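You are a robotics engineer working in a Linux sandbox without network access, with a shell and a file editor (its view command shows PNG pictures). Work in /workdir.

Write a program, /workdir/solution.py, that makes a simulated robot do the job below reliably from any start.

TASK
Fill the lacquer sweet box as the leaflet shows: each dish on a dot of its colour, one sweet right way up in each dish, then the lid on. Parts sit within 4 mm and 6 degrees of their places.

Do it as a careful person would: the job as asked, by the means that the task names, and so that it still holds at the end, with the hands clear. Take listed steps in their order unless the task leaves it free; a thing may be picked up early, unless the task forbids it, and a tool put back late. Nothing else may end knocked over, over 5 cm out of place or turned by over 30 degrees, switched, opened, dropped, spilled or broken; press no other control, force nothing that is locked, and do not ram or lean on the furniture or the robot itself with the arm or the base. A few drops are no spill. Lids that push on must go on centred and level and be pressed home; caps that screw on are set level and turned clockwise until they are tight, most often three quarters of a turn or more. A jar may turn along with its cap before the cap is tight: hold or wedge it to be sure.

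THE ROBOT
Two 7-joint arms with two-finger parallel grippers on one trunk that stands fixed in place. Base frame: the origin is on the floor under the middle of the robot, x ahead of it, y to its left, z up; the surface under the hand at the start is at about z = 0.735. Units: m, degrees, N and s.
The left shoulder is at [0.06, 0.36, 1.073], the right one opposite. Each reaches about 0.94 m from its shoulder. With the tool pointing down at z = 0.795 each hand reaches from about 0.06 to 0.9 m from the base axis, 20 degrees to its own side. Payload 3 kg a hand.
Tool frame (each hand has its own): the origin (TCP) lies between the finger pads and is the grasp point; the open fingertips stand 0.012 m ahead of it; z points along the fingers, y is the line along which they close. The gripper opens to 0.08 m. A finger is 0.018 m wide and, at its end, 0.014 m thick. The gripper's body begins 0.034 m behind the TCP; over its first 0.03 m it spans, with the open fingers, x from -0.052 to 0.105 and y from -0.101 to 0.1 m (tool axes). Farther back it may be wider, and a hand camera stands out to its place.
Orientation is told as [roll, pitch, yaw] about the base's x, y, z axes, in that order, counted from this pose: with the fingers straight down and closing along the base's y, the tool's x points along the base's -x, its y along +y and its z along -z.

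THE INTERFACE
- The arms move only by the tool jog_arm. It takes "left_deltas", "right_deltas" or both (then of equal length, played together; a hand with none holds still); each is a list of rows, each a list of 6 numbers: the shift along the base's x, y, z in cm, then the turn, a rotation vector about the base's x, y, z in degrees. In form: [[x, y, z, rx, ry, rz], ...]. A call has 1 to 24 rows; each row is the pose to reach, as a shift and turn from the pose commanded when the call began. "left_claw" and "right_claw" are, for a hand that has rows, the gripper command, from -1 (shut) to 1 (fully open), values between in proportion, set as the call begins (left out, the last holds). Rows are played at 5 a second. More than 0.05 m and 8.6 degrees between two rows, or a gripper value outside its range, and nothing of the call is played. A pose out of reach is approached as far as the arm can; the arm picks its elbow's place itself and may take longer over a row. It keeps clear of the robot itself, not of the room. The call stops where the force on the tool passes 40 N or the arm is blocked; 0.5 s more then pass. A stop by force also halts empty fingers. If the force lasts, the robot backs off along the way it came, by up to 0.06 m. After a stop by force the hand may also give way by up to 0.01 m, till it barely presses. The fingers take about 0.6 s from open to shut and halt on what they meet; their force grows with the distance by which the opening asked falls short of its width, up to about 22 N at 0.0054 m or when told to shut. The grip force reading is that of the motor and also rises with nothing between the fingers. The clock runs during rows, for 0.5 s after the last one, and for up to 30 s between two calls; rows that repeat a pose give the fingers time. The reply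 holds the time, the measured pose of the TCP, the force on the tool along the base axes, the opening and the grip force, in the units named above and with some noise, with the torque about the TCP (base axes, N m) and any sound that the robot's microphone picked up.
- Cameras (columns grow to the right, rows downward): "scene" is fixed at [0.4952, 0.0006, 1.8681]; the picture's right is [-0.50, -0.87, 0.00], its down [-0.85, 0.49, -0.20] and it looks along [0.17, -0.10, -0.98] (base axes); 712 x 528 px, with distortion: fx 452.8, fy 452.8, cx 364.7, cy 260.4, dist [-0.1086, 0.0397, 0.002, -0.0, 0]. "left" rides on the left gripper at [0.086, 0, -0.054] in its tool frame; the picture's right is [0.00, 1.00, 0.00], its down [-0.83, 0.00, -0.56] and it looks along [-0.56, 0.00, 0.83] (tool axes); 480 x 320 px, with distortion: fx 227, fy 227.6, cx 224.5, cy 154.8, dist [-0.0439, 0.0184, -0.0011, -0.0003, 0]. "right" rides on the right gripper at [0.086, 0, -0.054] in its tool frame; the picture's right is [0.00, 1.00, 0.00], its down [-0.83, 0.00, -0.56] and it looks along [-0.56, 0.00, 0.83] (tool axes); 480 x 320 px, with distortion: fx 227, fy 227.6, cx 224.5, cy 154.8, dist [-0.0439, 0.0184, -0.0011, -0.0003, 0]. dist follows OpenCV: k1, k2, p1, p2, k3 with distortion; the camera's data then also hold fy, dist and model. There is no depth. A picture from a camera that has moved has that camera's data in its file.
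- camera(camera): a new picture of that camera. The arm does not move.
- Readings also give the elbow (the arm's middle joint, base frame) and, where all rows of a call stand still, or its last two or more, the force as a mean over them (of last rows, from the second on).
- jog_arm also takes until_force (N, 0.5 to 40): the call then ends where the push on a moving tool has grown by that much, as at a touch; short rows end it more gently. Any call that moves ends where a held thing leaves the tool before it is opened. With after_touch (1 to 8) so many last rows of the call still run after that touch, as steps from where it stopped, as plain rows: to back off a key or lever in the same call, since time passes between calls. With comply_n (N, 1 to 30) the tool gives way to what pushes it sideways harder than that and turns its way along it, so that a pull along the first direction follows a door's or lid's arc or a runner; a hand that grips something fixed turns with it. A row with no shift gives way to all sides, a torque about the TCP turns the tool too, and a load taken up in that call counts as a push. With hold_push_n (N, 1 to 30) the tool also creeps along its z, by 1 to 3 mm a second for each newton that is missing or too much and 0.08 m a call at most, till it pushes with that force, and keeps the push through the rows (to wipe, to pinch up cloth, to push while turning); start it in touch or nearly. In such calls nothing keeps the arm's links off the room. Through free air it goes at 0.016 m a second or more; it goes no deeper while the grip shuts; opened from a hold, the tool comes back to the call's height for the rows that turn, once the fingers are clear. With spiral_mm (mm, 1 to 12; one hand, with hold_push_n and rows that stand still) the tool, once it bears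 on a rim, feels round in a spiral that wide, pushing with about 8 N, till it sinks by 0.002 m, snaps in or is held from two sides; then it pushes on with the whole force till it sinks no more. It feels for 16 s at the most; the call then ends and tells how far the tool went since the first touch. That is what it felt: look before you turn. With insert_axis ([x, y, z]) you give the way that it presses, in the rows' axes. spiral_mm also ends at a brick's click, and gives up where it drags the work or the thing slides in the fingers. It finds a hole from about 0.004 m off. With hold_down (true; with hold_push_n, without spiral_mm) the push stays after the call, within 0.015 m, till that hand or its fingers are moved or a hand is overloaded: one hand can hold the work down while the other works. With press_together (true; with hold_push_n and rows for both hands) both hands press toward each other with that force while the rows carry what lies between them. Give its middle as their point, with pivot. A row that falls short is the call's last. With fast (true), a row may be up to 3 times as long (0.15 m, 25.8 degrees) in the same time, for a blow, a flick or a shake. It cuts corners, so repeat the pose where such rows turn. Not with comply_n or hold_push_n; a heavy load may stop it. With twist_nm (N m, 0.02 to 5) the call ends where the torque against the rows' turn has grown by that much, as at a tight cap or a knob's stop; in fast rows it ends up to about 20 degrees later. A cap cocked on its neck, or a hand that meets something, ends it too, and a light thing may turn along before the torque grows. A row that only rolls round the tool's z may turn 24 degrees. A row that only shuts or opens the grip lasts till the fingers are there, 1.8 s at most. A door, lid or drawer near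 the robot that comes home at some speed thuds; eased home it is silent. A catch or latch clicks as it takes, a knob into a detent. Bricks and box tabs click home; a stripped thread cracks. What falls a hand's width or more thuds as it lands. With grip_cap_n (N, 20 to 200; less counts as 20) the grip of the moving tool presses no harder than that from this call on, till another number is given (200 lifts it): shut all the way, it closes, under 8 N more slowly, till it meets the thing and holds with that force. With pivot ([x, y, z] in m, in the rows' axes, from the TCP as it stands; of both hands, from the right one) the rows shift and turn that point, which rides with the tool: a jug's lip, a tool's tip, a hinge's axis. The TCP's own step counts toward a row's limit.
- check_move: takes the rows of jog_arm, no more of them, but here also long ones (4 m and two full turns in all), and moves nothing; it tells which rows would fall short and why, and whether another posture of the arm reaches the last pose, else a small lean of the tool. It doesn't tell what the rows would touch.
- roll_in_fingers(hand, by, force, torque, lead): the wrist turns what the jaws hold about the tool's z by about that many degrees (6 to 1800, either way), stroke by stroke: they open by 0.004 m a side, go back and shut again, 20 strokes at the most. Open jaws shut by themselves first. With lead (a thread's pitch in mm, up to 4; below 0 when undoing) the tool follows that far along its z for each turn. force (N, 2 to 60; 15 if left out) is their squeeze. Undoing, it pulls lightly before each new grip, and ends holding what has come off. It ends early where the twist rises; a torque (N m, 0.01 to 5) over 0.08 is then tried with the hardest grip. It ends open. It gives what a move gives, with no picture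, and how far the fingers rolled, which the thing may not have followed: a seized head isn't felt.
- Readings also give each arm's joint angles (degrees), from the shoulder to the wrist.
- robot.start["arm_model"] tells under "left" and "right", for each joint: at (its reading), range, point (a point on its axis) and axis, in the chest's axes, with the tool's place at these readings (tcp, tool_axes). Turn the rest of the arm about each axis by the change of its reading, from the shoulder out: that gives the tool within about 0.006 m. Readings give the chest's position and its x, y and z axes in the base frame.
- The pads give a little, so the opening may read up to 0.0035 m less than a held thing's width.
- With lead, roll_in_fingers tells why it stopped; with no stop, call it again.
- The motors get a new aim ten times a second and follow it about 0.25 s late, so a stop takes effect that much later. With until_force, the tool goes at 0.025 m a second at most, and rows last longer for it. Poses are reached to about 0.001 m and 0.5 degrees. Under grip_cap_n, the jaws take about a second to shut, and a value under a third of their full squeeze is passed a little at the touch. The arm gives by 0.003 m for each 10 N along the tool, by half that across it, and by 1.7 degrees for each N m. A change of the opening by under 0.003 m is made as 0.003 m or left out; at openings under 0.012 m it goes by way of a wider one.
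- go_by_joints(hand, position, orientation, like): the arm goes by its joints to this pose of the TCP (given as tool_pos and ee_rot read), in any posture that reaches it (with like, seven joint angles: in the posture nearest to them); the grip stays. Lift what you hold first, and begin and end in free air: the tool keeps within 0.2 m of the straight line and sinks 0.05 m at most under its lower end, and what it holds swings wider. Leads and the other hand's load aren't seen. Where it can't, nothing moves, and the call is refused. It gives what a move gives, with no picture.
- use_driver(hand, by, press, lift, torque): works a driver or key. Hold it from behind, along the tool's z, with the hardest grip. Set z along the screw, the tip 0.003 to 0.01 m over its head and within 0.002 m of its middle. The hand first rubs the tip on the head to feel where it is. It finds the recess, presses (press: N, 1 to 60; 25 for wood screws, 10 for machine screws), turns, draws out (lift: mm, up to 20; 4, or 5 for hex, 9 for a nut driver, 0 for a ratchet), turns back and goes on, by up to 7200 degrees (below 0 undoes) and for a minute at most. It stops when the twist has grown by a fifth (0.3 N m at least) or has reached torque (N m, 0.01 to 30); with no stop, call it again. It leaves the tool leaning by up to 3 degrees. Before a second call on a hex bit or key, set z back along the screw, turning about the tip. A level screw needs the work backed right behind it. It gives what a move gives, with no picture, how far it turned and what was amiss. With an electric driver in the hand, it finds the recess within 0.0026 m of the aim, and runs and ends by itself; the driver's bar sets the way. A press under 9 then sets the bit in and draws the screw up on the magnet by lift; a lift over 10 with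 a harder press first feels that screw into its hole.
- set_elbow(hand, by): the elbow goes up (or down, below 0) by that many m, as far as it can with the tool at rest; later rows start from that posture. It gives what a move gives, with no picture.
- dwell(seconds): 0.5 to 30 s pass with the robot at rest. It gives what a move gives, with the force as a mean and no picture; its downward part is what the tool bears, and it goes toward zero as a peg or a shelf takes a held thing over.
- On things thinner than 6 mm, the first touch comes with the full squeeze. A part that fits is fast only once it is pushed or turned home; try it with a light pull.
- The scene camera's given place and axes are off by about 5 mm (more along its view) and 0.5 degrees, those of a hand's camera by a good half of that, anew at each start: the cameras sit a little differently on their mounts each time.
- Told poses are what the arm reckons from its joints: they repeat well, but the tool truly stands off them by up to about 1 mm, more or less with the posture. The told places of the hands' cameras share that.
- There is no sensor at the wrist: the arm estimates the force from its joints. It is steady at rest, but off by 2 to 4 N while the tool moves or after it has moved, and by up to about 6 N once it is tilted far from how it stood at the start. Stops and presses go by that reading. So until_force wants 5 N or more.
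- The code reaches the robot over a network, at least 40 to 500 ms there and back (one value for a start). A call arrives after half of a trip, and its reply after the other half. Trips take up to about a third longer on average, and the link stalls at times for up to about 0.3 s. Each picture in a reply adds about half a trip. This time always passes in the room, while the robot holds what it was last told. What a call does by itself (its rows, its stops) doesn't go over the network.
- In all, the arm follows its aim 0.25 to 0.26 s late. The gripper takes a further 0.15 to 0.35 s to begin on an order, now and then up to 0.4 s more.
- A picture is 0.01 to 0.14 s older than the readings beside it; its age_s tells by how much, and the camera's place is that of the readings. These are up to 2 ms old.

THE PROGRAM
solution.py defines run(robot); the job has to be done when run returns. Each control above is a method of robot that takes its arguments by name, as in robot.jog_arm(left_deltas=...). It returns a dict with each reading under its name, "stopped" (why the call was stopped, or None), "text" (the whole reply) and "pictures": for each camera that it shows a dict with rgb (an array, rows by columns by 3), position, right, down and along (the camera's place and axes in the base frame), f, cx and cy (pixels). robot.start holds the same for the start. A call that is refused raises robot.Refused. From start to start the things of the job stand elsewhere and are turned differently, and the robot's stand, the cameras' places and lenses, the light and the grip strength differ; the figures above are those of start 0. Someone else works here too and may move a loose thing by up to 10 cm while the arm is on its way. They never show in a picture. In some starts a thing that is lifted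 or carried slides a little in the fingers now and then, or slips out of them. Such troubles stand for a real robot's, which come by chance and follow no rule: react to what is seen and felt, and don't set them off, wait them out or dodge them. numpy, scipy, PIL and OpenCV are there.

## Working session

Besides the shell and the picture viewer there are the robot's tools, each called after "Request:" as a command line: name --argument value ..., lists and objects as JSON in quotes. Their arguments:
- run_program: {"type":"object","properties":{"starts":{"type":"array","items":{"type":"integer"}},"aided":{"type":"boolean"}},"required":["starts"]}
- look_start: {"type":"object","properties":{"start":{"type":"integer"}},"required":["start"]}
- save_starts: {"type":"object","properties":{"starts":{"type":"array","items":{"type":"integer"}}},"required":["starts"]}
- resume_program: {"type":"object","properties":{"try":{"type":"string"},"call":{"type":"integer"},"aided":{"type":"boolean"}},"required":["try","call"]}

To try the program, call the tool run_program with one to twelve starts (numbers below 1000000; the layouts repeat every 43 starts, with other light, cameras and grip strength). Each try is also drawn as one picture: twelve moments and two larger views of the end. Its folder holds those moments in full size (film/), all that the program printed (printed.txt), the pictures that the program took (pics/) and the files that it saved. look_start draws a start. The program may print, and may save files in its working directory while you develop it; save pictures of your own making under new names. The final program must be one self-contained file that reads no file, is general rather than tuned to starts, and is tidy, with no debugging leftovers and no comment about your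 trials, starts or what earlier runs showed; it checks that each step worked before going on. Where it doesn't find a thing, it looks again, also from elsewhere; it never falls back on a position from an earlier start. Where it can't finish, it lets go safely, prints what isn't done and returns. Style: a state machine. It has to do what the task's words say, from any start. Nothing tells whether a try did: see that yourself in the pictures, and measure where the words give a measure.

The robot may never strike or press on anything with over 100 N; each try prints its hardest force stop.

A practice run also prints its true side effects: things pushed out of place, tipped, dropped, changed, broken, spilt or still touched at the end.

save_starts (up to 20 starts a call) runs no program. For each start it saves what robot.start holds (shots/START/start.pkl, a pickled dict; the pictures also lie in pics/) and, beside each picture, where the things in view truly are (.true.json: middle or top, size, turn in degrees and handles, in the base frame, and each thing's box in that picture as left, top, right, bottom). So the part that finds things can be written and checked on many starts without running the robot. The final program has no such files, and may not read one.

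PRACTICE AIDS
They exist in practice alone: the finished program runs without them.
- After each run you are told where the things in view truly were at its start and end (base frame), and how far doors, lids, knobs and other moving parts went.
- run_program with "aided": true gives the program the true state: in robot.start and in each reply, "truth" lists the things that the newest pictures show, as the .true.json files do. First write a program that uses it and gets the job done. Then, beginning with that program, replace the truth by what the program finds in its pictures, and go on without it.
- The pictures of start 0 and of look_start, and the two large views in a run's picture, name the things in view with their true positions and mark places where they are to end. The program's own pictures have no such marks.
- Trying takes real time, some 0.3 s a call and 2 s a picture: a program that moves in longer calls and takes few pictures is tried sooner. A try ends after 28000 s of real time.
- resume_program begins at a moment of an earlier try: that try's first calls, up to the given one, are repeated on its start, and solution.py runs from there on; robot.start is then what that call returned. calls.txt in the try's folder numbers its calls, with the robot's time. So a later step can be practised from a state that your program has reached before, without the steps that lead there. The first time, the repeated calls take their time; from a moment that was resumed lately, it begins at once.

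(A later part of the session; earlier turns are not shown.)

```bash
cd /workdir; cat src/p2.py
```

```text
# ---------------------------------------------------------------- pictures

# A picture is split into three planes: tint (green against magenta, blind to
# wood, white and black), warmth (red against blue, blind to shade) and light.
TINT, WARMTH, LIGHT = np.eye(3)
ANY_CONTRAST = np.zeros(3)
COLOUR = {"yellow": TINT, "green": TINT, "pink": -TINT, "box": -TINT, "lid": -TINT}


class View:
    """A hand camera's picture with the pose of the tool that carried it."""

    def __init__(self, picture, tcp, tool, opening, mount):
        rgb = np.asarray(picture["rgb"], np.float32)
        red, green, blue = rgb[..., 0], rgb[..., 1], rgb[..., 2]
        total = red + green + blue
        self.planes = np.dstack([green - 0.55 * red - 0.45 * blue,
                                 200 * (red - blue) / (total + 30), total / 10])
        self.focus = np.array([picture["f"], picture.get("fy", picture["f"])])
        self.centre = np.array([picture["cx"], picture["cy"]])
        self.distortion = picture.get("dist", [0.0] * 5)[:4]
        self.tcp, self.tool = tcp, tool
        self.set_mount(*mount)
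        self.clear = np.ones(total.shape, np.float32)
        for side in (-1, 1):
            pad = product((-0.012, 0.012), (-0.003, 0.018), (-0.012, 0.016))
            shank = [*product((-0.012, 0.012), (-0.003, 0.018), (-0.006,)),
                     *product((-0.016, 0.016), (0.012, 0.055), (-0.045,))]
            for block in (list(pad), shank):
                self.hide(tcp + ((np.array(block) + [0, opening / 2, 0]) * [1, side, 1]) @ tool.T)

    def set_mount(self, place, axes):
        self.eye, self.axes = self.tcp + self.tool @ place, self.tool @ axes

    def project(self, points):
        q = (points - self.eye) @ self.axes
        xy = np.clip(q[..., :2] / np.maximum(q[..., 2:], 1e-3), -2.5, 2.5)
        x, y = xy[..., 0], xy[..., 1]
        k1, k2, p1, p2 = self.distortion
        r = x * x + y * y
        gain = 1 + k1 * r + k2 * r * r
        bent = np.stack([x * gain + 2 * p1 * x * y + p2 * (r + 2 * x * x),
                         y * gain + 2 * p2 * x * y + p1 * (r + 2 * y * y)], -1)
        return bent * self.focus + self.centre

    def hide(self, points):
        """Leave out the part of the picture that lies behind these points' hull."""
        cv2.fillConvexPoly(self.clear, cv2.convexHull(self.project(points).astype(np.int32)), 0)

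    def without(self, things):
        """This picture, less what these things cover."""
        view = copy(self)
        view.clear = self.clear.copy()
        for thing in things:
            view.hide(thing.hull())
        return view

    def read(self, pixels):
        """The planes at a grid of pixels, and whether each pixel is in plain view."""
        u, v = np.moveaxis(pixels.astype(np.float32), -1, 0)
        return (cv2.remap(self.planes, u, v, cv2.INTER_LINEAR),
                cv2.remap(self.clear, u, v, cv2.INTER_LINEAR) > 0.99)

    def find_edges(self, points, along, outward, colour, reach):
        """Look across each outline point for the step in colour that belongs to it."""
        pixels = self.project(points)
        tangent = unit(self.project(points + 2e-4 * along) - pixels)
        normal = tangent[:, ::-1] * [1, -1]
        normal *= np.sign(((self.project(points + 2e-4 * outward) - pixels) * normal).sum(1))[:, None]
        offsets = np.arange(-reach - 2, reach + 2.1, 0.5)
        lines = pixels[:, None] + offsets[:, None] * normal[:, None]
        profile, clear = self.read(lines)
        for side in (-1, 1):
            profile += self.read(lines + side * tangent[:, None])[0]
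        steps = (profile[:, :-2] - profile[:, 2:]) / 3
        strength = np.where(colour.any(1)[:, None], (steps * colour[:, None]).sum(2),
                            np.linalg.norm(steps, axis=2))
        strength = cv2.GaussianBlur(strength, (7, 1), 1.0)
        offsets = offsets[1:-1]
        nearness = 1 - 0.3 * (offsets / (reach + 1)) ** 2
        best = np.argmax((strength * nearness)[:, 2:-2], 1) + 2
        before, peak, after = (strength[np.arange(len(best)), best + k] for k in (-1, 0, 1))
        shift = offsets[best] + 0.25 * (before - after) / np.minimum(before - 2 * peak + after, -1e-6)
        clear = clear.all(1)
        found = clear & (peak > 2.0) & (peak >= before) & (peak >= after)
        return pixels + shift[:, None] * normal, normal, found, clear


# An outline is an array of rows: point, direction along the edge, direction out
# of the coloured side, and the colour of that side.

def line(start, end, outward, colour, spacing):
    count = max(4, int(np.linalg.norm(end - start) / spacing))
    points = start + np.linspace(0.08, 0.92, count)[:, None] * (end - start)
    return np.hstack([points, np.tile([*unit(end - start), *outward, *colour], (count, 1))])


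def circle(middle, radius, colour, count=20):
    angles = np.arange(count) * 360 / count
    return np.hstack([middle + radius * heading(angles), heading(angles + 90), heading(angles),
                      np.tile(colour, (count, 1))])


def walls_outline(kind, eye):
    shape, colour, height = SHAPE[kind], COLOUR[kind], HEIGHT[kind]
    spacing = 0.002 if kind in DISHES else 0.004
    rim, inner = shape.corners(), shape.corners(shape.wall)
    foot = shape.corners(TAPER[kind], -height)
    slope = (shape.normals @ eye - shape.distances) / max(eye[2], 0.01)
    hidden = slope < TAPER[kind] / height + 0.02
    rows = []
    for k, normal in enumerate(shape.normals):
        j = (k + 1) % len(rim)
        if shape.wall:
            rows.append(line(inner[k], inner[j], -normal, colour, spacing))
        if hidden[k]:
            rows.append(line(rim[k], rim[j], normal, colour, spacing))
        elif slope[k] > 0.3 and kind != "box":
            rows.append(line(foot[k], foot[j], normal, colour, spacing))
            for corner, other, neighbour in ((k, j, k - 1), (j, k, j)):
                if hidden[neighbour]:
                    rows.append(line(foot[corner], rim[corner], unit(rim[corner] - rim[other]),
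                                     colour, spacing))
    return rows


def across(sight, count):
    """A ring of unit vectors square to a line of sight."""
    toward = unit(sight)
    first = unit(np.cross(toward, [1.0, 0.01, 0.0]))
    return heading(np.arange(count) * 360 / count) @ [first, np.cross(toward, first), toward]


def sweet_outline(kind, eye):
    radius, half = RADIUS[kind], HEIGHT[kind] / 2
    sight = eye + half * UP
    toward, round_about = unit(sight), across(sight, 48)
    outward = unit(round_about + toward * radius / np.linalg.norm(sight))
    rounding = np.where(outward[:, 2:] > 0, *ROUNDING[kind])
    points = ((radius - rounding) * unit(outward * [1, 1, 0]) + rounding * outward
              + ((half - rounding) * np.sign(outward[:, 2:]) - half) * UP)
    colour = ANY_CONTRAST if kind == "pastry" else WARMTH - 0.5 * TINT
    rows = [np.hstack([points, np.cross(toward, round_about), outward, np.tile(colour, (48, 1))])]
    if kind == "pastry":
        rows.append(circle(0.0006 * UP, 0.0046, -TINT, 32))
    return rows


def contents_outline(eye, filled):
    """The box's dots, or in the filled slots the dishes' rims, as far as an eye sees them."""
    rows = []
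    for slot, (seat, (colour, place)) in enumerate(zip(SEATS, DOTS)):
        if slot in filled:
            shape = SHAPE[colour]
            corners = seat.to_base(shape.corners(shape.wall))
            rows += [line(corners[k], corners[(k + 1) % len(corners)], -seat.axes @ normal, COLOUR[colour], 0.004)
                     for k, normal in enumerate(shape.normals)]
        else:
            rows.append(circle(place - DOT_DEPTH * UP, DOT_RADIUS, COLOUR[colour]))
    rows = np.vstack(rows)
    points = rows[:, :3]
    rays = (eye - points) / (eye - points)[:, 2:]
    seen = SHAPE["box"].outside(points - rays * points[:, 2:]) < -SHAPE["box"].wall
    for slot in filled:
        seen &= (points[:, 2] > -DOT_DEPTH) | (SEATS[slot].outside(points + rays * (DOT_DEPTH - SEAT_DEPTH)) > 0)
    return rows[seen]


def outline(kind, eye, filled=()):
    """The edges that a thing shows to an eye, in the thing's own frame."""
    if kind in SWEETS:
        return np.vstack(sweet_outline(kind, eye))
    if kind == "board":
        corners = SHAPE[kind].corners()
        return np.vstack([line(corners[k], corners[(k + 1) % 4], normal, WARMTH, 0.01)
                          for k, normal in enumerate(SHAPE[kind].normals)])
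    rows = walls_outline(kind, eye)
    if kind == "lid":
        rows += [circle(np.zeros(3), 0.0968, TINT, 72), circle(np.zeros(3), 0.0948, -TINT, 72)]
        rows += [circle(0.062 * heading(angle), 0.0043, TINT, 10) for angle in SIX]
    if kind == "box":
        rows.append(contents_outline(eye, filled))
    return np.vstack(rows)


# How far a fit may move a pose: x, y, z, and the turns about them in radians.
LEVEL = np.array([0.05, 0.05, 0.0, 0.0, 0.0, 0.5])
LOOSE = np.array([0.05, 0.05, 0.01, 0.15, 0.15, 0.5])
UPRIGHT = np.array([0.05, 0.05, 0.005, 0.0, 0.0, 0.5])
ROUND = np.array([0.05, 0.05, 0.0003, 0.0, 0.0, 0.0])
SEATED = np.array([0.001, 0.001, 0.0, 0.0, 0.0, 0.02])
GRIPPED = np.array([0.003, 0.003, 0.0003, 0.0, 0.0, 0.05])
HANGING = np.array([0.002, 0.002, 0.004, 0.0, 0.0, 0.0])
FIXED = np.zeros(6)
MOUNT = np.array([0.005, 0.005, 0.005, 0.01, 0.01, 0.01])
BLUR = 0.3      # pixels by which blur may widen all coloured areas


def fit(thing, views, slack=LEVEL, reaches=(6, 4, 2, 2), filled=(), mount=None, depth=1.0):
    """Fit a thing's outline, down to a depth under its top, to pictures.

    With a mount, fit the camera's mount too and return both.
    """
    slack = np.r_[slack, np.zeros(6) if mount is None else MOUNT, BLUR]
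    free = np.flatnonzero(slack)

    def posed(x):
        new_mount = mount and (mount[0] + x[6:9], turned(x[9:12]) @ mount[1])
        for view in views if mount else ():
            view.set_mount(*new_mount)
        return Thing(thing.kind, thing.top + x[:3], turned(x[3:6]) @ thing.axes), new_mount

    def misses(x):
        guess = posed(x)[0]
        return np.concatenate([((view.project(guess.to_base(points)) - edge) * normal).sum(1)
                               for view, points, edge, normal in pairs]) + x[12]

    x = np.zeros(13)
    for reach in reaches:
        guess, pairs, in_view, total = posed(x)[0], [], 0, 0
        for view in views:
            rows = outline(thing.kind, guess.to_own(view.eye), filled)
            rows = rows[rows[:, 2] > -depth]
            edge, normal, found, clear = view.find_edges(
                guess.to_base(rows[:, :3]), rows[:, 3:6] @ guess.axes.T,
                rows[:, 6:9] @ guess.axes.T, rows[:, 9:], reach)
            pairs.append((view, rows[found, :3], edge[found], normal[found]))
            in_view, total = in_view + clear.sum(), total + len(rows)
        for _ in range(4):
            miss = misses(x)
            slopes = np.stack([(misses(x + 1e-6 * np.eye(13)[k]) - miss) / 1e-6 for k in free], 1)
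            weighted = slopes.T / (1 + (miss / max(0.5, reach / 3)) ** 2)
            prior = slack[free] ** -2.0
            x[free] -= np.linalg.solve(weighted @ slopes + np.diag(prior), weighted @ miss + prior * x[free])
    miss = misses(x)
    result, new_mount = posed(x)
    result.match = float((np.abs(miss) < (1.6 if thing.kind in SWEETS else 1.0)).sum() / max(in_view, 1))
    result.shown = in_view / total
    result.evidence = result.match * in_view
    return (result, new_mount) if mount else result


# ---------------------------------------------------------------- finding things

class Plan:
    """Pictures laid onto a level plane, as a map of square cells."""

    def __init__(self, views, middle, half, z, cell):
        self.cell = cell
        x, y = (middle[k] + np.arange(-half[k], half[k], cell) for k in (0, 1))
        self.points = np.stack([*np.meshgrid(x, y, indexing="ij"), np.full((len(x), len(y)), z)], -1)
        self.planes = np.zeros(self.points.shape, np.float32)
        self.clear = np.zeros(self.points.shape[:2], bool)
        for view in views:
            planes, clear = view.read(view.project(self.points))
            self.planes[clear] = planes[clear]
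            self.clear |= clear
        self.tint, self.warmth, self.light = np.moveaxis(self.planes, -1, 0)

    def stencil(self, half):
        """Offsets of the cells of a square stencil from its middle."""
        steps = np.arange(-int(half / self.cell), int(half / self.cell) + 1) * self.cell
        return np.stack([*np.meshgrid(steps, steps, indexing="ij"), np.zeros((len(steps),) * 2)], -1)

    def contrast(self, values, plus, minus):
        """Mean of the values under one mask less their mean under another, at each cell."""
        kernel = (plus / plus.sum() - minus / minus.sum()).astype(np.float32)
        return cv2.filter2D((values * self.clear).astype(np.float32), -1, kernel,
                            borderType=cv2.BORDER_CONSTANT)

    def peaks(self, score, least, spacing, most):
        score = score.copy()
        for _ in range(most):
            cell = np.unravel_index(np.argmax(score), score.shape)
            if score[cell] < least:
                return
            yield cell
            score[np.linalg.norm(self.points - self.points[cell], axis=-1) < spacing] = -np.inf

    def match_shape(self, kind, values, plus, minus, yaws, least, most):
        """Poses where the values are high in one band round the outline and low in another."""
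        shape = SHAPE[kind]
        size = np.linalg.norm(shape.corners(), axis=1).max()
        offsets = self.stencil(size + max(minus[1], 0) + self.cell)
        scores = []
        for yaw in yaws:
            beyond = shape.outside(offsets @ about("z", yaw))
            scores.append(self.contrast(values, *((beyond >= low) & (beyond <= high)
                                                  for low, high in (plus, minus))))
        scores = np.array(scores)
        return [Thing(kind, self.points[cell], about("z", yaws[scores[:, cell[0], cell[1]].argmax()]))
                for cell in self.peaks(scores.max(0), least, 0.7 * size, most)]


def confirmed(things, least):
    """The things that their pictures bear out, best first, one to a place."""
    kept = []
    for thing in sorted(things, key=lambda t: -t.evidence):
        if (thing.match > least and thing.shown > 0.45
                and all(other.outside(thing.middle) > 0.008 for other in kept)):
            kept.append(thing)
    return kept


def search_plan(view, z, cell):
    """A plan of the part of a level plane that a picture shows best."""
    ahead = view.axes[:, 2] * (z - view.eye[2]) / min(view.axes[2, 2], -0.3)
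    half = np.clip(1.1 * np.linalg.norm(ahead), 0.18, 0.45)
    return Plan([view], view.eye + ahead, (half, half), z, cell)


def find_box(view, slack, filled, former=None):
    """The box by its red rim; its former pose, or else its dots, tell which way round it is."""
    plan = search_plan(view, BOARD_Z + HEIGHT["box"], 0.003)
    guesses = plan.match_shape("box", np.clip(-plan.tint / 30, 0, 1), (-0.005, 0.0), (-0.02, -0.01),
                               np.arange(-30, 30, 4.0), 0.2, 2)
    fits = []
    for guess in guesses:
        rim = fit(guess, [view], reaches=(8, 5, 3), depth=0.003)
        yaws = (wrap(rim.yaw, 60, former.yaw),) if former else (rim.yaw, rim.yaw + 60)
        fits += [fit(standing("box", rim.top, yaw), [view], slack, filled=filled) for yaw in yaws]
    return [standing("box", box.top, box.yaw) for box in confirmed(fits, 0.4)[:1]]


def find_lid(view, support=BOARD_Z):
    plan = search_plan(view, support + HEIGHT["lid"], 0.004)
    guesses = plan.match_shape("lid", np.clip(-plan.tint / 25, 0, 1), (-0.04, 0.0), (0.008, 0.02),
                               np.arange(-30, 30, 5.0), 0.35, 2)
    return confirmed([fit(guess, [view], reaches=(12, 8, 4, 2, 2)) for guess in guesses], 0.38)[:1]


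def find_board(views, near):
    plan = Plan(views, near, (0.45, 0.75), BOARD_Z, 0.01)
    guess = plan.match_shape("board", np.clip(plan.warmth / 20, 0, 1), (-0.03, 0.0), (0.005, 0.03),
                             np.arange(-30, 31, 2.0), -np.inf, 1)[0]
    return fit(guess, views, reaches=(14, 8, 4, 3))


def find_dishes(view, kinds=DISHES, slack=LEVEL, support=BOARD_Z):
    plan = search_plan(view, support + HEIGHT["pink"], 0.002)
    guesses = []
    for kind in kinds:
        values = np.clip(plan.planes @ COLOUR[kind] / 16, -0.3, 1)
        guesses += plan.match_shape(kind, values, (-0.003, 0.0), (-0.011, -0.006),
                                    np.arange(0, SYMMETRY[kind], 6.0), 0.15, 6)
    fits = [fit(guess, [view], slack) for guess in guesses]
    return confirmed([dish for dish in fits if dish.shown > 0.65], 0.55)


def sweet_kind(middle, view):
    """Tell by its colours which sweet, if any, lies at this place."""
    points = middle + np.sqrt(np.linspace(0.01, 1, 16))[:, None, None] * 0.016 * across(view.eye - middle, 32)
    planes, clear = view.read(view.project(points))
    if clear.mean() < 0.8:
        return None
    tint, warmth, light = planes[clear].T
    hue = tint / (light + 3)
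    if 6 < np.median(warmth) < 36 and -0.1 < np.median(hue) < 0.35 and np.percentile(hue, 2) < -0.3:
        return "pastry"
    if np.median(warmth) > 42 and -0.8 < np.median(hue) < -0.1:
        calyx = (np.percentile(hue, 95) - np.median(hue)
                 - np.percentile(warmth, 5) / np.percentile(warmth, 70))
        return "persimmon" if calyx > -0.62 else "mooncake"
    return None


def resting_poses(kind, point, board):
    """How a sweet may lie near a point: on the board, aslant on its edge, or on the table."""
    shape = SHAPE["board"]
    beyond = shape.normals @ board.to_own(point) - shape.distances
    overhang, outward = beyond.max(), board.axes @ shape.normals[beyond.argmax()]
    poses = []
    if overhang < 0.012:
        poses.append(standing(kind, point))
    if -0.004 < overhang < 0.03:
        axes = turned(np.cross(UP, outward) * np.arctan2(0.007, np.clip(overhang, 0.009, 0.019)))
        middle = at_height(point, TABLE_Z + 0.007 + HEIGHT[kind] / 2)
        poses.append(Thing(kind, middle + axes[:, 2] * HEIGHT[kind] / 2, axes))
    if overhang > 0.012:
        poses.append(standing(kind, point, support=TABLE_Z))
    return poses


def mark_of(sweet):
    """The point that a sweet is found by: a pastry's red dot, or else its middle."""
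    return sweet.top if sweet.kind == "pastry" else sweet.middle


def fit_sweet(kind, point, views, board, slack=ROUND):
    """The sweet whose mark shows at this point in the last picture."""
    fits, eye = [], views[-1].eye
    for pose in resting_poses(kind, point, board):
        mark = mark_of(pose)
        pose.top += eye + (point - eye) * (mark[2] - eye[2]) / (point[2] - eye[2]) - mark
        fits.append(fit(pose, views, slack, (10, 6, 3, 2)))

    def merit(sweet):
        overhang = board.outside(sweet.middle)
        low, high = ((0.003, 0.022) if sweet.tilt > 5 else
                     (-1.0, 0.003) if sweet.top[2] - HEIGHT[kind] > TABLE_Z + 0.006 else (0.017, 1.0))
        return sweet.match - 50 * max(low - overhang, overhang - high, 0.0)

    return max(fits, key=merit)


def find_sweets(view, board, slack=ROUND):
    plan = search_plan(view, BOARD_Z + 0.012, 0.002)
    radius = np.linalg.norm(plan.stencil(0.038), axis=-1)
    hue = plan.tint / (plan.light + 3)
    orange = np.clip((plan.warmth - 12 * hue - 42) / 12, 0, 1) * (hue > -0.9) * (hue < 0.1)
    score = plan.contrast(orange, radius < 0.02, (radius > 0.03) & (radius < 0.038))
    marks = [("persimmon", plan.points[cell]) for cell in plan.peaks(score, 0.25, 0.035, 12)]
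    plan = search_plan(view, BOARD_Z + HEIGHT["pastry"], 0.0015)
    radius = np.linalg.norm(plan.stencil(0.015), axis=-1)
    ring = (radius > 0.009) & (radius < 0.015)
    red = np.clip(-plan.tint / (plan.light + 3), 0, 1)
    score = plan.contrast(red, radius < 0.004, ring)
    score -= 4 * cv2.filter2D(red, -1, ring.astype(np.float32) / ring.sum())
    marks += [("pastry", plan.points[cell]) for cell in plan.peaks(score, 0.3, 0.035, 8)]
    found = []
    for guess, point in marks:
        if apart(point, view.eye) > 1.25 * (view.eye[2] - point[2]):
            continue
        sweet = fit_sweet(guess, point, [view], board, slack)
        kind = sweet_kind(sweet.middle, view)
        if kind == "mooncake" and guess == "persimmon":
            found.append(fit_sweet(kind, sweet.middle, [view], board, slack))
        elif kind == guess:
            found.append(sweet)
    return confirmed(found, 0.45)
```

```bash
cd /workdir; cat src/p3.py
```

```text
# ---------------------------------------------------------------- the arms

DOWNWARD = np.diag([-1.0, 1.0, -1.0])       # the tool's axes at no roll, pitch or yaw
TIP = 0.012                                 # from the TCP to the fingertips
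TRAVEL_Z = 0.838
WRIST_BACK, WRIST_SIDE, ARM_LENGTH = 0.207, 0.088, 0.7145
WRIST_PLAY = 158.0                          # yaw to either side of the wrist's middle


@dataclass
class Pose:
    """A pose of the tool. The yaw is not wrapped, as the wrist cannot turn round and round.

    Pitch leans the fingers away from the camera, roll leans them along the line of closing.
    """
    point: np.ndarray
    yaw: float = 0.0
    pitch: float = 0.0
    roll: float = 0.0

    @property
    def angles(self):
        return np.array([self.yaw, self.pitch, self.roll])

    @property
    def axes(self):
        return Rotation.from_euler("ZYX", self.angles * [1, -1, 1], degrees=True).as_matrix() @ DOWNWARD

    def at(self, z):
        return replace(self, point=at_height(self.point, z))

    def shifted(self, shift):
        return replace(self, point=self.point + shift)

    def toward(self, other, share):
        return Pose(self.point + share * (other.point - self.point),
                    *(self.angles + share * (other.angles - self.angles)))


def pose_of(point, axes, near_yaw):
    yaw, pitch, roll = Rotation.from_matrix(axes @ DOWNWARD).as_euler("ZYX", degrees=True)
    return Pose(np.array(point, float), wrap(yaw, 360, near_yaw), -pitch, roll)


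class Arm:
    def __init__(self, robot, name, readings):
        self.robot, self.name, self.readings = robot, name, readings
        self.side = 1 if name == "left" else -1
        start = robot.start
        self.shoulder = (np.array(start["chest position"])
                         + np.array(start["arm_model"][name]["point"][1]) @ np.array(start["chest axes"]))
        picture, pose = start["pictures"][name], self.pose
        camera = Rotation.from_matrix(np.array([picture[k] for k in ("right", "down", "along")]).T)
        self.mount = ((np.array(picture["position"]) - pose.point) @ pose.axes,
                      pose.axes.T @ camera.as_matrix())
        self.calibrated = False

    def reading(self, name):
        return self.readings[f"{self.name}_{name}"]

    @property
    def pose(self):
        point = self.reading("tool_pos")
        axes = Rotation.from_euler("xyz", self.reading("ee_rot"), degrees=True).as_matrix() @ DOWNWARD
        return pose_of(point, axes, self.middle_yaw(point))

    def middle_yaw(self, point):
        """The tool's yaw with the last joint in the middle of its range."""
        x, y = np.asarray(point)[:2] - self.shoulder[:2]
        return np.degrees(np.arctan2(y, x)) - 45 * self.side

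    def stretch(self, pose):
        """The distance from the shoulder to the wrist."""
        along = pose.axes[:, 2]
        wrist = pose.point - WRIST_BACK * along - self.shoulder
        return np.hypot(np.linalg.norm(np.cross(wrist, along)) - WRIST_SIDE, wrist @ along)

    def reaches(self, pose):
        return self.stretch(pose) < ARM_LENGTH and abs(pose.yaw - self.middle_yaw(pose.point)) < WRIST_PLAY

    def drawn_in(self, pose, length):
        return pose.shifted(length * unit((self.shoulder - pose.point) * [1, 1, 0]))

    def within_reach(self, pose):
        """The pose, drawn toward the shoulder as far as it takes to reach it."""
        for length in np.arange(0, 0.4, 0.005):
            if self.stretch(self.drawn_in(pose, length)) < ARM_LENGTH - 0.002:
                break
        return self.drawn_in(pose, length)

    def detour(self, goal):
        """Poses to pass where the straight way leads out of reach: the hand then turns nearer the shoulder."""
        for length in np.arange(0, 0.3, 0.03):
            first, last = self.drawn_in(self.pose, length), self.drawn_in(goal, length)
            if max(self.stretch(first.toward(last, share)) for share in np.linspace(0.05, 0.95, 19)) < ARM_LENGTH:
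                break
        return [first, last] if length else []

    def jog(self, rows, opening=None, **options):
        options[f"{self.name}_deltas"] = [[float(v) for v in row] for row in rows]
        if opening is not None:
            options[f"{self.name}_claw"] = float(np.clip(opening / 0.04 - 1, -1, 1))
        reply = self.robot.jog_arm(**options)
        self.readings.update(reply)
        return reply["stopped"]

    def move(self, goal, opening=None, step=0.04, touch=None):
        """Go straight to a pose. True if it got there.

        A call also ends where the grip seems to lose its load. The move goes on from there,
        and what the hand holds is checked at its end.
        """
        options = {} if touch is None else {"until_force": touch}
        for _ in range(8):
            now = self.pose
            count = int(max(np.linalg.norm(goal.point - now.point) / step,
                            np.abs(goal.angles - now.angles).sum() / 8)) + 1
            poses = [now.toward(goal, (k + 1) / count) for k in range(min(count, 20))]
            rows = [[*(100 * (pose.point - now.point)),
                     *Rotation.from_matrix(pose.axes @ now.axes.T).as_rotvec(degrees=True)] for pose in poses]
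            stopped = self.jog(rows + rows[-1:] * (count <= 20), opening, **options)
            if stopped and "left the tool" not in stopped:
                return False
            if count <= 20 and not stopped:
                return self.is_at(goal)
        return False

    def is_at(self, goal):
        now = self.pose
        return np.linalg.norm(goal.point - now.point) < 0.007 and np.abs(goal.angles - now.angles).max() < 4

    def rise(self, z, opening=None):
        return self.pose.point[2] > z - 0.003 or self.move(self.pose.at(z), opening, step=0.02)

    def travel(self, goal, opening=None):
        """Go to a pose over the top of everything on the board."""
        if not self.rise(TRAVEL_Z):
            return False
        way = [goal.at(TRAVEL_Z), goal] if goal.point[2] < TRAVEL_Z - 0.02 else [goal]
        return all(self.move(pose, opening) for pose in self.detour(way[0]) + way)

    def lift_elbow(self):
        """Over many moves the elbow drifts sideways, toward postures that reach less far."""
        if abs(self.reading("joint angles")[2]) > 20:
            self.readings.update(self.robot.set_elbow(hand=self.name, by=0.2))

    def grip(self, opening):
        self.jog([[0.0] * 6] * 4, opening)

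    def wiggle(self, radius, depth):
        """Press down by a little and go round in a widening spiral, then back to its middle."""
        share = np.sqrt(np.linspace(0, 1, 22))
        points = np.vstack([radius * share[:, None] * heading(3 * 360 * share), np.zeros((2, 3))])
        self.jog(np.hstack([100 * (points - depth * UP), np.zeros_like(points)]))

    def park(self):
        self.travel(Pose(self.shoulder + [0.34, 0.13 * self.side, -0.09]))

    def view(self, picture):
        pose = self.pose
        return View(picture, pose.point, pose.axes, self.reading("opening"), self.mount)

    def look(self):
        return self.view(self.robot.camera(camera=self.name)["pictures"][self.name])


# ---------------------------------------------------------------- planning

@dataclass
class Grip:
    """A way to hold a thing."""
    name: str
    offset: np.ndarray      # of the TCP from the thing's top, in its frame
    yaws: tuple             # of the tool against the thing
    approach: float         # opening before and after
    closed: float           # opening asked for
    holds: tuple            # openings that show the thing is held
    leans: list


def leans(pitches, rolls):
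    pairs = product({0, *pitches, *(-p for p in pitches)}, {0, *rolls, *(-r for r in rolls)})
    return sorted(pairs, key=lambda pair: lean_cost(*pair))


def lean_cost(pitch, roll):
    return abs(pitch) + 2.5 * abs(roll)


def spreading(kind):
    """Both fingers inside the dish, spread gently against two parallel walls.

    A fan dish is held high up, or the outer finger would meet the box's rim.
    """
    yaws, z, spread = (tuple(SIX + 30), -0.001, 0.033) if kind == "yellow" else ((90.0, 270.0), 0.003, 0.036)
    return Grip("spread", z * UP, yaws, 0.012, spread, (0.024, spread - 0.0015), leans((5, 10, 14), (3, 6, 8, 10)))


def pinches(kind):
    """One wall of the dish between the fingers; this allows a long lean."""
    shape = SHAPE[kind]
    corners = shape.corners(shape.wall / 2, -0.005)
    return [Grip("pinch", (corners[k] + corners[(k + 1) % len(corners)]) / 2, (angle + 90, angle + 270),
                 0.024, 0.0, (0.0008, 0.007), leans((8, 15, 20, 25, 30), (4,)))
            for k, angle in enumerate(shape.angles)]


# The shut fingers in a dish, to draw it nearer.
HOOK = Grip("hook", -0.003 * UP, tuple(np.arange(0, 360, 10.0)), 0.0, 0.0, (), leans((20, 25, 30, 35, 40), ()))
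HOOK_PLAY = 0.018

RELEASE_OPENING = 0.05
SOFT_OPENING = {"mooncake": 0.039, "pastry": 0.041, "persimmon": 0.038}
TIPS_OVER_FOOT = {"mooncake": 0.012, "pastry": 0.009, "persimmon": 0.008}


def around(sweet, board, approach):
    """A light grip round a sweet; one that lies aslant is taken along the line that it tilts about."""
    z, yaws = sweet.foot[2] + TIPS_OVER_FOOT[sweet.kind] + TIP, tuple(np.arange(0, 360, 15.0))
    if is_aslant(sweet, board):
        z = max(BOARD_Z + 0.002 + TIP, sweet.middle[2] + 0.007)
        beyond = SHAPE["board"].normals @ board.to_own(sweet.middle) - SHAPE["board"].distances
        outward = board.yaw + SHAPE["board"].angles[beyond.argmax()]
        yaws = (outward, outward + 180)
    return Grip("around", at_height(sweet.middle, z) - sweet.top, yaws, approach, SOFT_OPENING[sweet.kind],
                (0.0, 0.05), leans((5, 10, 15, 20), (4, 8)))


def is_aslant(sweet, board):
    return sweet.tilt > 8 or 0.001 < board.outside(sweet.middle) < 0.017


KNOB = Grip("knob", 0.014 * UP, tuple(np.arange(0, 360, 30.0)), 0.055, 0.0, (0.02, 0.032), leans((5, 10), ()))
KNOB_RADIUS, KNOB_HEIGHT = 0.014, 0.027


def grips_for(thing, board):
    """The ways to hold a thing; only the first one goes into the box."""
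    if thing.kind in SWEETS:
        return [around(thing, board, 0.062), around(thing, board, 0.051)]
    return [KNOB] if thing.kind == "lid" else [spreading(thing.kind), *pinches(thing.kind)]


BODY = np.array([*product(np.linspace(-0.052, 0.105, 17), np.linspace(-0.1, 0.1, 21), (-0.034,)),
                 *product((-0.06, 0.12), np.linspace(-0.1, 0.1, 5), (-0.07, -0.12))])
FINGER = np.array([*product((-0.009, 0.0, 0.009), (0.0, 0.007, 0.014), (TIP, -0.004)),
                   *product((-0.01, 0.0, 0.01), (0.02, 0.028), (-0.02,))])


def finger_points(opening):
    return np.vstack([(FINGER + [0, opening / 2, 0]) * [1, side, 1] for side in (-1, 1)])


def yaw_of(thing):
    return 0.0 if thing.kind in SWEETS else thing.yaw


def grasp_pose(arm, thing, grip, yaw, pitch, roll):
    """The pose that takes this grip, with the tool at this yaw against the thing."""
    frame = np.eye(3) if thing.kind in SWEETS else thing.axes
    point = thing.top + frame @ grip.offset
    return pose_of(point, frame @ Pose(point, yaw, pitch, roll).axes, arm.middle_yaw(point))


class Room:
    """What a hand has to keep clear of."""

    def __init__(self, board, things, tried):
        self.board, self.things = board, things
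        self.tried = tried      # poses of the tool at which something went wrong

    def clearance(self, pose, opening, but=()):
        """The least distance between the hand and any thing, counted up to 15 mm."""
        points = pose.point + np.vstack([BODY, finger_points(opening)]) @ pose.axes.T
        z = points[:, 2]
        gaps = [0.015, z.min() - TABLE_Z, np.maximum(self.board.outside(points), z - BOARD_Z).min()]
        behind = self.board.to_own(points)[:, 0] - BOARD_HALF[0]
        # the leaflet leans back from behind the board
        gaps.append(np.maximum(0.023 - behind, np.minimum(z - 0.79, (z - TABLE_Z) / 2 + 0.02 - behind)).min())
        for thing in self.things:
            if any(thing is other for other in but) or apart(thing.top, pose.point) > 0.3:
                continue
            beyond = thing.outside(points)
            if thing.kind == "box":
                beyond = np.abs(beyond + 0.0025) - 0.004
            if thing.kind == "lid":
                knob = np.linalg.norm((points - thing.top)[:, :2], axis=1) - KNOB_RADIUS
                gaps.append(np.maximum(knob, z - thing.top[2] - KNOB_HEIGHT).min())
            gaps.append(np.maximum(beyond, z - thing.hull()[:, 2].max()).min())
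        return min(gaps)

    def is_free(self, thing, but):
        """Whether a thing could stand there, wholly on the board and apart from the rest."""
        rim = thing.hull()
        rim = np.vstack([rim, (rim + np.roll(rim, 1, 0)) / 2, thing.top])
        return self.board.outside(rim).max() < -0.008 and all(
            other.outside(rim).min() > 0.015 and thing.outside(other.hull()).min() > 0.015
            for other in self.things if other is not but and apart(other.top, thing.top) < 0.3)


@dataclass
class Carry:
    """One thing taken from where it is to a goal."""
    arm: Arm
    thing: Thing
    grip: Grip
    yaw: float          # of the tool against the thing, as it is taken
    place: Pose         # of the tool at the goal
    goal: Thing
    slot: int           # of the box; None for a place on the board
    cost: float

    @property
    def pick(self):
        return grasp_pose(self.arm, self.thing, self.grip, self.yaw, self.place.pitch, self.place.roll)


def pose_cost(arm, room, pose, opening, but):
    """How awkward a pose is; None if it cannot be taken."""
    if not arm.reaches(pose):
        return None
    gap = room.clearance(pose, opening, but)
    if gap < 0.0009:
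        return None
    repeats = sum(apart(pose.point, old.point) < 0.015 and abs(pose.yaw - old.yaw) < 40 for old in room.tried)
    return 1500 * max(0.0, 0.008 - gap) + ((pose.yaw - arm.middle_yaw(pose.point)) / 80) ** 2 + 6 * repeats


def over_rim(pose):
    """The pose, at the height where the fingertips just clear a seated dish: they don't fit into it."""
    lowest = (finger_points(RELEASE_OPENING) @ pose.axes.T)[:, 2].min()
    return pose.at(BOX_FLOOR_Z + HEIGHT["pink"] + 0.0015 - lowest)


def leans_on_rim(pose, goal):
    """Whether the fingers in a fan dish lean so far toward its wide side that they meet the box."""
    return goal.kind in ("pink", "green") and -pose.axes[:, 2] @ goal.axes[:, 0] > np.sin(np.radians(3.5))


def ways_to_take(arm, room, thing, grip, pitch, roll):
    """Cost and yaw of each way to take a grip at this lean."""
    picks = [(pose_cost(arm, room, grasp_pose(arm, thing, grip, yaw, pitch, roll), grip.approach, [thing]), yaw)
             for yaw in grip.yaws]
    return [pick for pick in picks if pick[0] is not None]


def plan_carry(arm, room, thing, grip, goal, slot=None):
    """The least awkward way to take a thing to a goal so that it arrives level, or None."""
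    best = None
    for pitch, roll in grip.leans:
        lean = lean_cost(pitch, roll)
        if best and lean > best.cost:
            break
        picks = ways_to_take(arm, room, thing, grip, pitch, roll)
        if thing.kind in SWEETS:
            options = product(sorted(picks)[:1], np.arange(0, 360, 15.0))
        else:
            repeats = np.arange(0, 360, SYMMETRY[thing.kind])
            options = [(pick, pick[1] + repeat) for pick in picks for repeat in repeats]
        for (pick_cost, yaw), goal_yaw in options:
            place = grasp_pose(arm, goal, grip, goal_yaw, pitch, roll)
            if thing.kind in SWEETS and slot is not None:
                place = over_rim(place)
            elif slot is not None and leans_on_rim(place, goal):
                continue
            place_cost = pose_cost(arm, room, place, min(grip.approach, RELEASE_OPENING), [thing])
            if place_cost is None:
                continue
            pick_yaw = grasp_pose(arm, thing, grip, yaw, pitch, roll).yaw
            cost = lean + pick_cost + place_cost + abs(place.yaw - pick_yaw) / 120
            if best is None or cost < best.cost:
                best = Carry(arm, thing, grip, yaw, place, goal, slot, cost)
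    return best


def plan_relay(arms, room, thing, usable):
    """Move a thing to a free place on the board from where it is usable, or None."""
    board, right = room.board, arms[0]
    spots = board.to_base([(x, y, 0.0) for x in np.arange(-0.12, 0.06, 0.03) for y in np.arange(-0.39, 0.4, 0.03)])
    spots = [spot for spot in spots if right.reaches(Pose(spot + 0.03 * unit(spot - right.shoulder)))]
    spots.sort(key=lambda spot: apart(spot, thing.top))
    ways = [(arm, grip) for arm, grip in product(arms, grips_for(thing, board))
            if any(ways_to_take(arm, room, thing, grip, *lean) for lean in grip.leans)]
    turns = (0,) if thing.kind in SWEETS else (0, 40, -40, 80, -80, 120, -120, 180)
    options = []
    for spot in spots if ways else ():
        for turn in turns:
            level = standing(thing.kind, spot, yaw_of(thing) + turn)
            if not (room.is_free(level, thing) and usable(level)):
                continue
            goal = level
            if thing.kind in SWEETS and is_aslant(thing, board):
                goal = replace(thing, top=at_height(spot, thing.top[2] + BOARD_Z - TABLE_Z))
            for arm, grip in ways:
                carry = plan_carry(arm, room, thing, grip, goal)
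                if carry:
                    options.append(replace(carry, cost=carry.cost + 6 * (arm is not right)))
            if options:
                return cheapest(options)
    return None


def plan_drag(arms, room, dish):
    """Draw a dish that no grip reaches along the board toward a shoulder, or None."""
    options = []
    for arm, nearer, turn in product(arms, arms, (0, 25, -25)):
        way = about("z", turn) @ unit((nearer.shoulder - dish.top) * [1, 1, 0])
        stations = [replace(dish, top=dish.top + length * way) for length in (0.03, 0.05, 0.07)]
        carry = all(room.is_free(new, dish) for new in stations) and plan_carry(arm, room, dish, HOOK, stations[-1])
        if carry:
            costs = [pose_cost(arm, room, carry.pick.shifted(length * way), HOOK.closed, [dish])
                     for length in np.arange(0.01, 0.1, 0.01)]
            if None not in costs:
                options.append(replace(carry, cost=carry.cost + max(costs)))
    return cheapest(options)


def cheapest(carries):
    return min(filter(None, carries), key=lambda carry: carry.cost, default=None)


def aim(pose, held, goal):
    """The tool pose that brings a held thing from where it hangs to its goal."""
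    if held.kind in SWEETS:
        return pose.shifted((goal.middle - held.middle) * [1, 1, 0])
    turn = about("z", wrap(goal.yaw - held.yaw, SYMMETRY[held.kind]))
    if held.tilt > 1.5:
        turn = turn @ turned(np.cross(held.axes[:, 2], UP))
    return pose_of(goal.foot + turn @ (pose.point - held.foot), turn @ pose.axes, pose.yaw)
```

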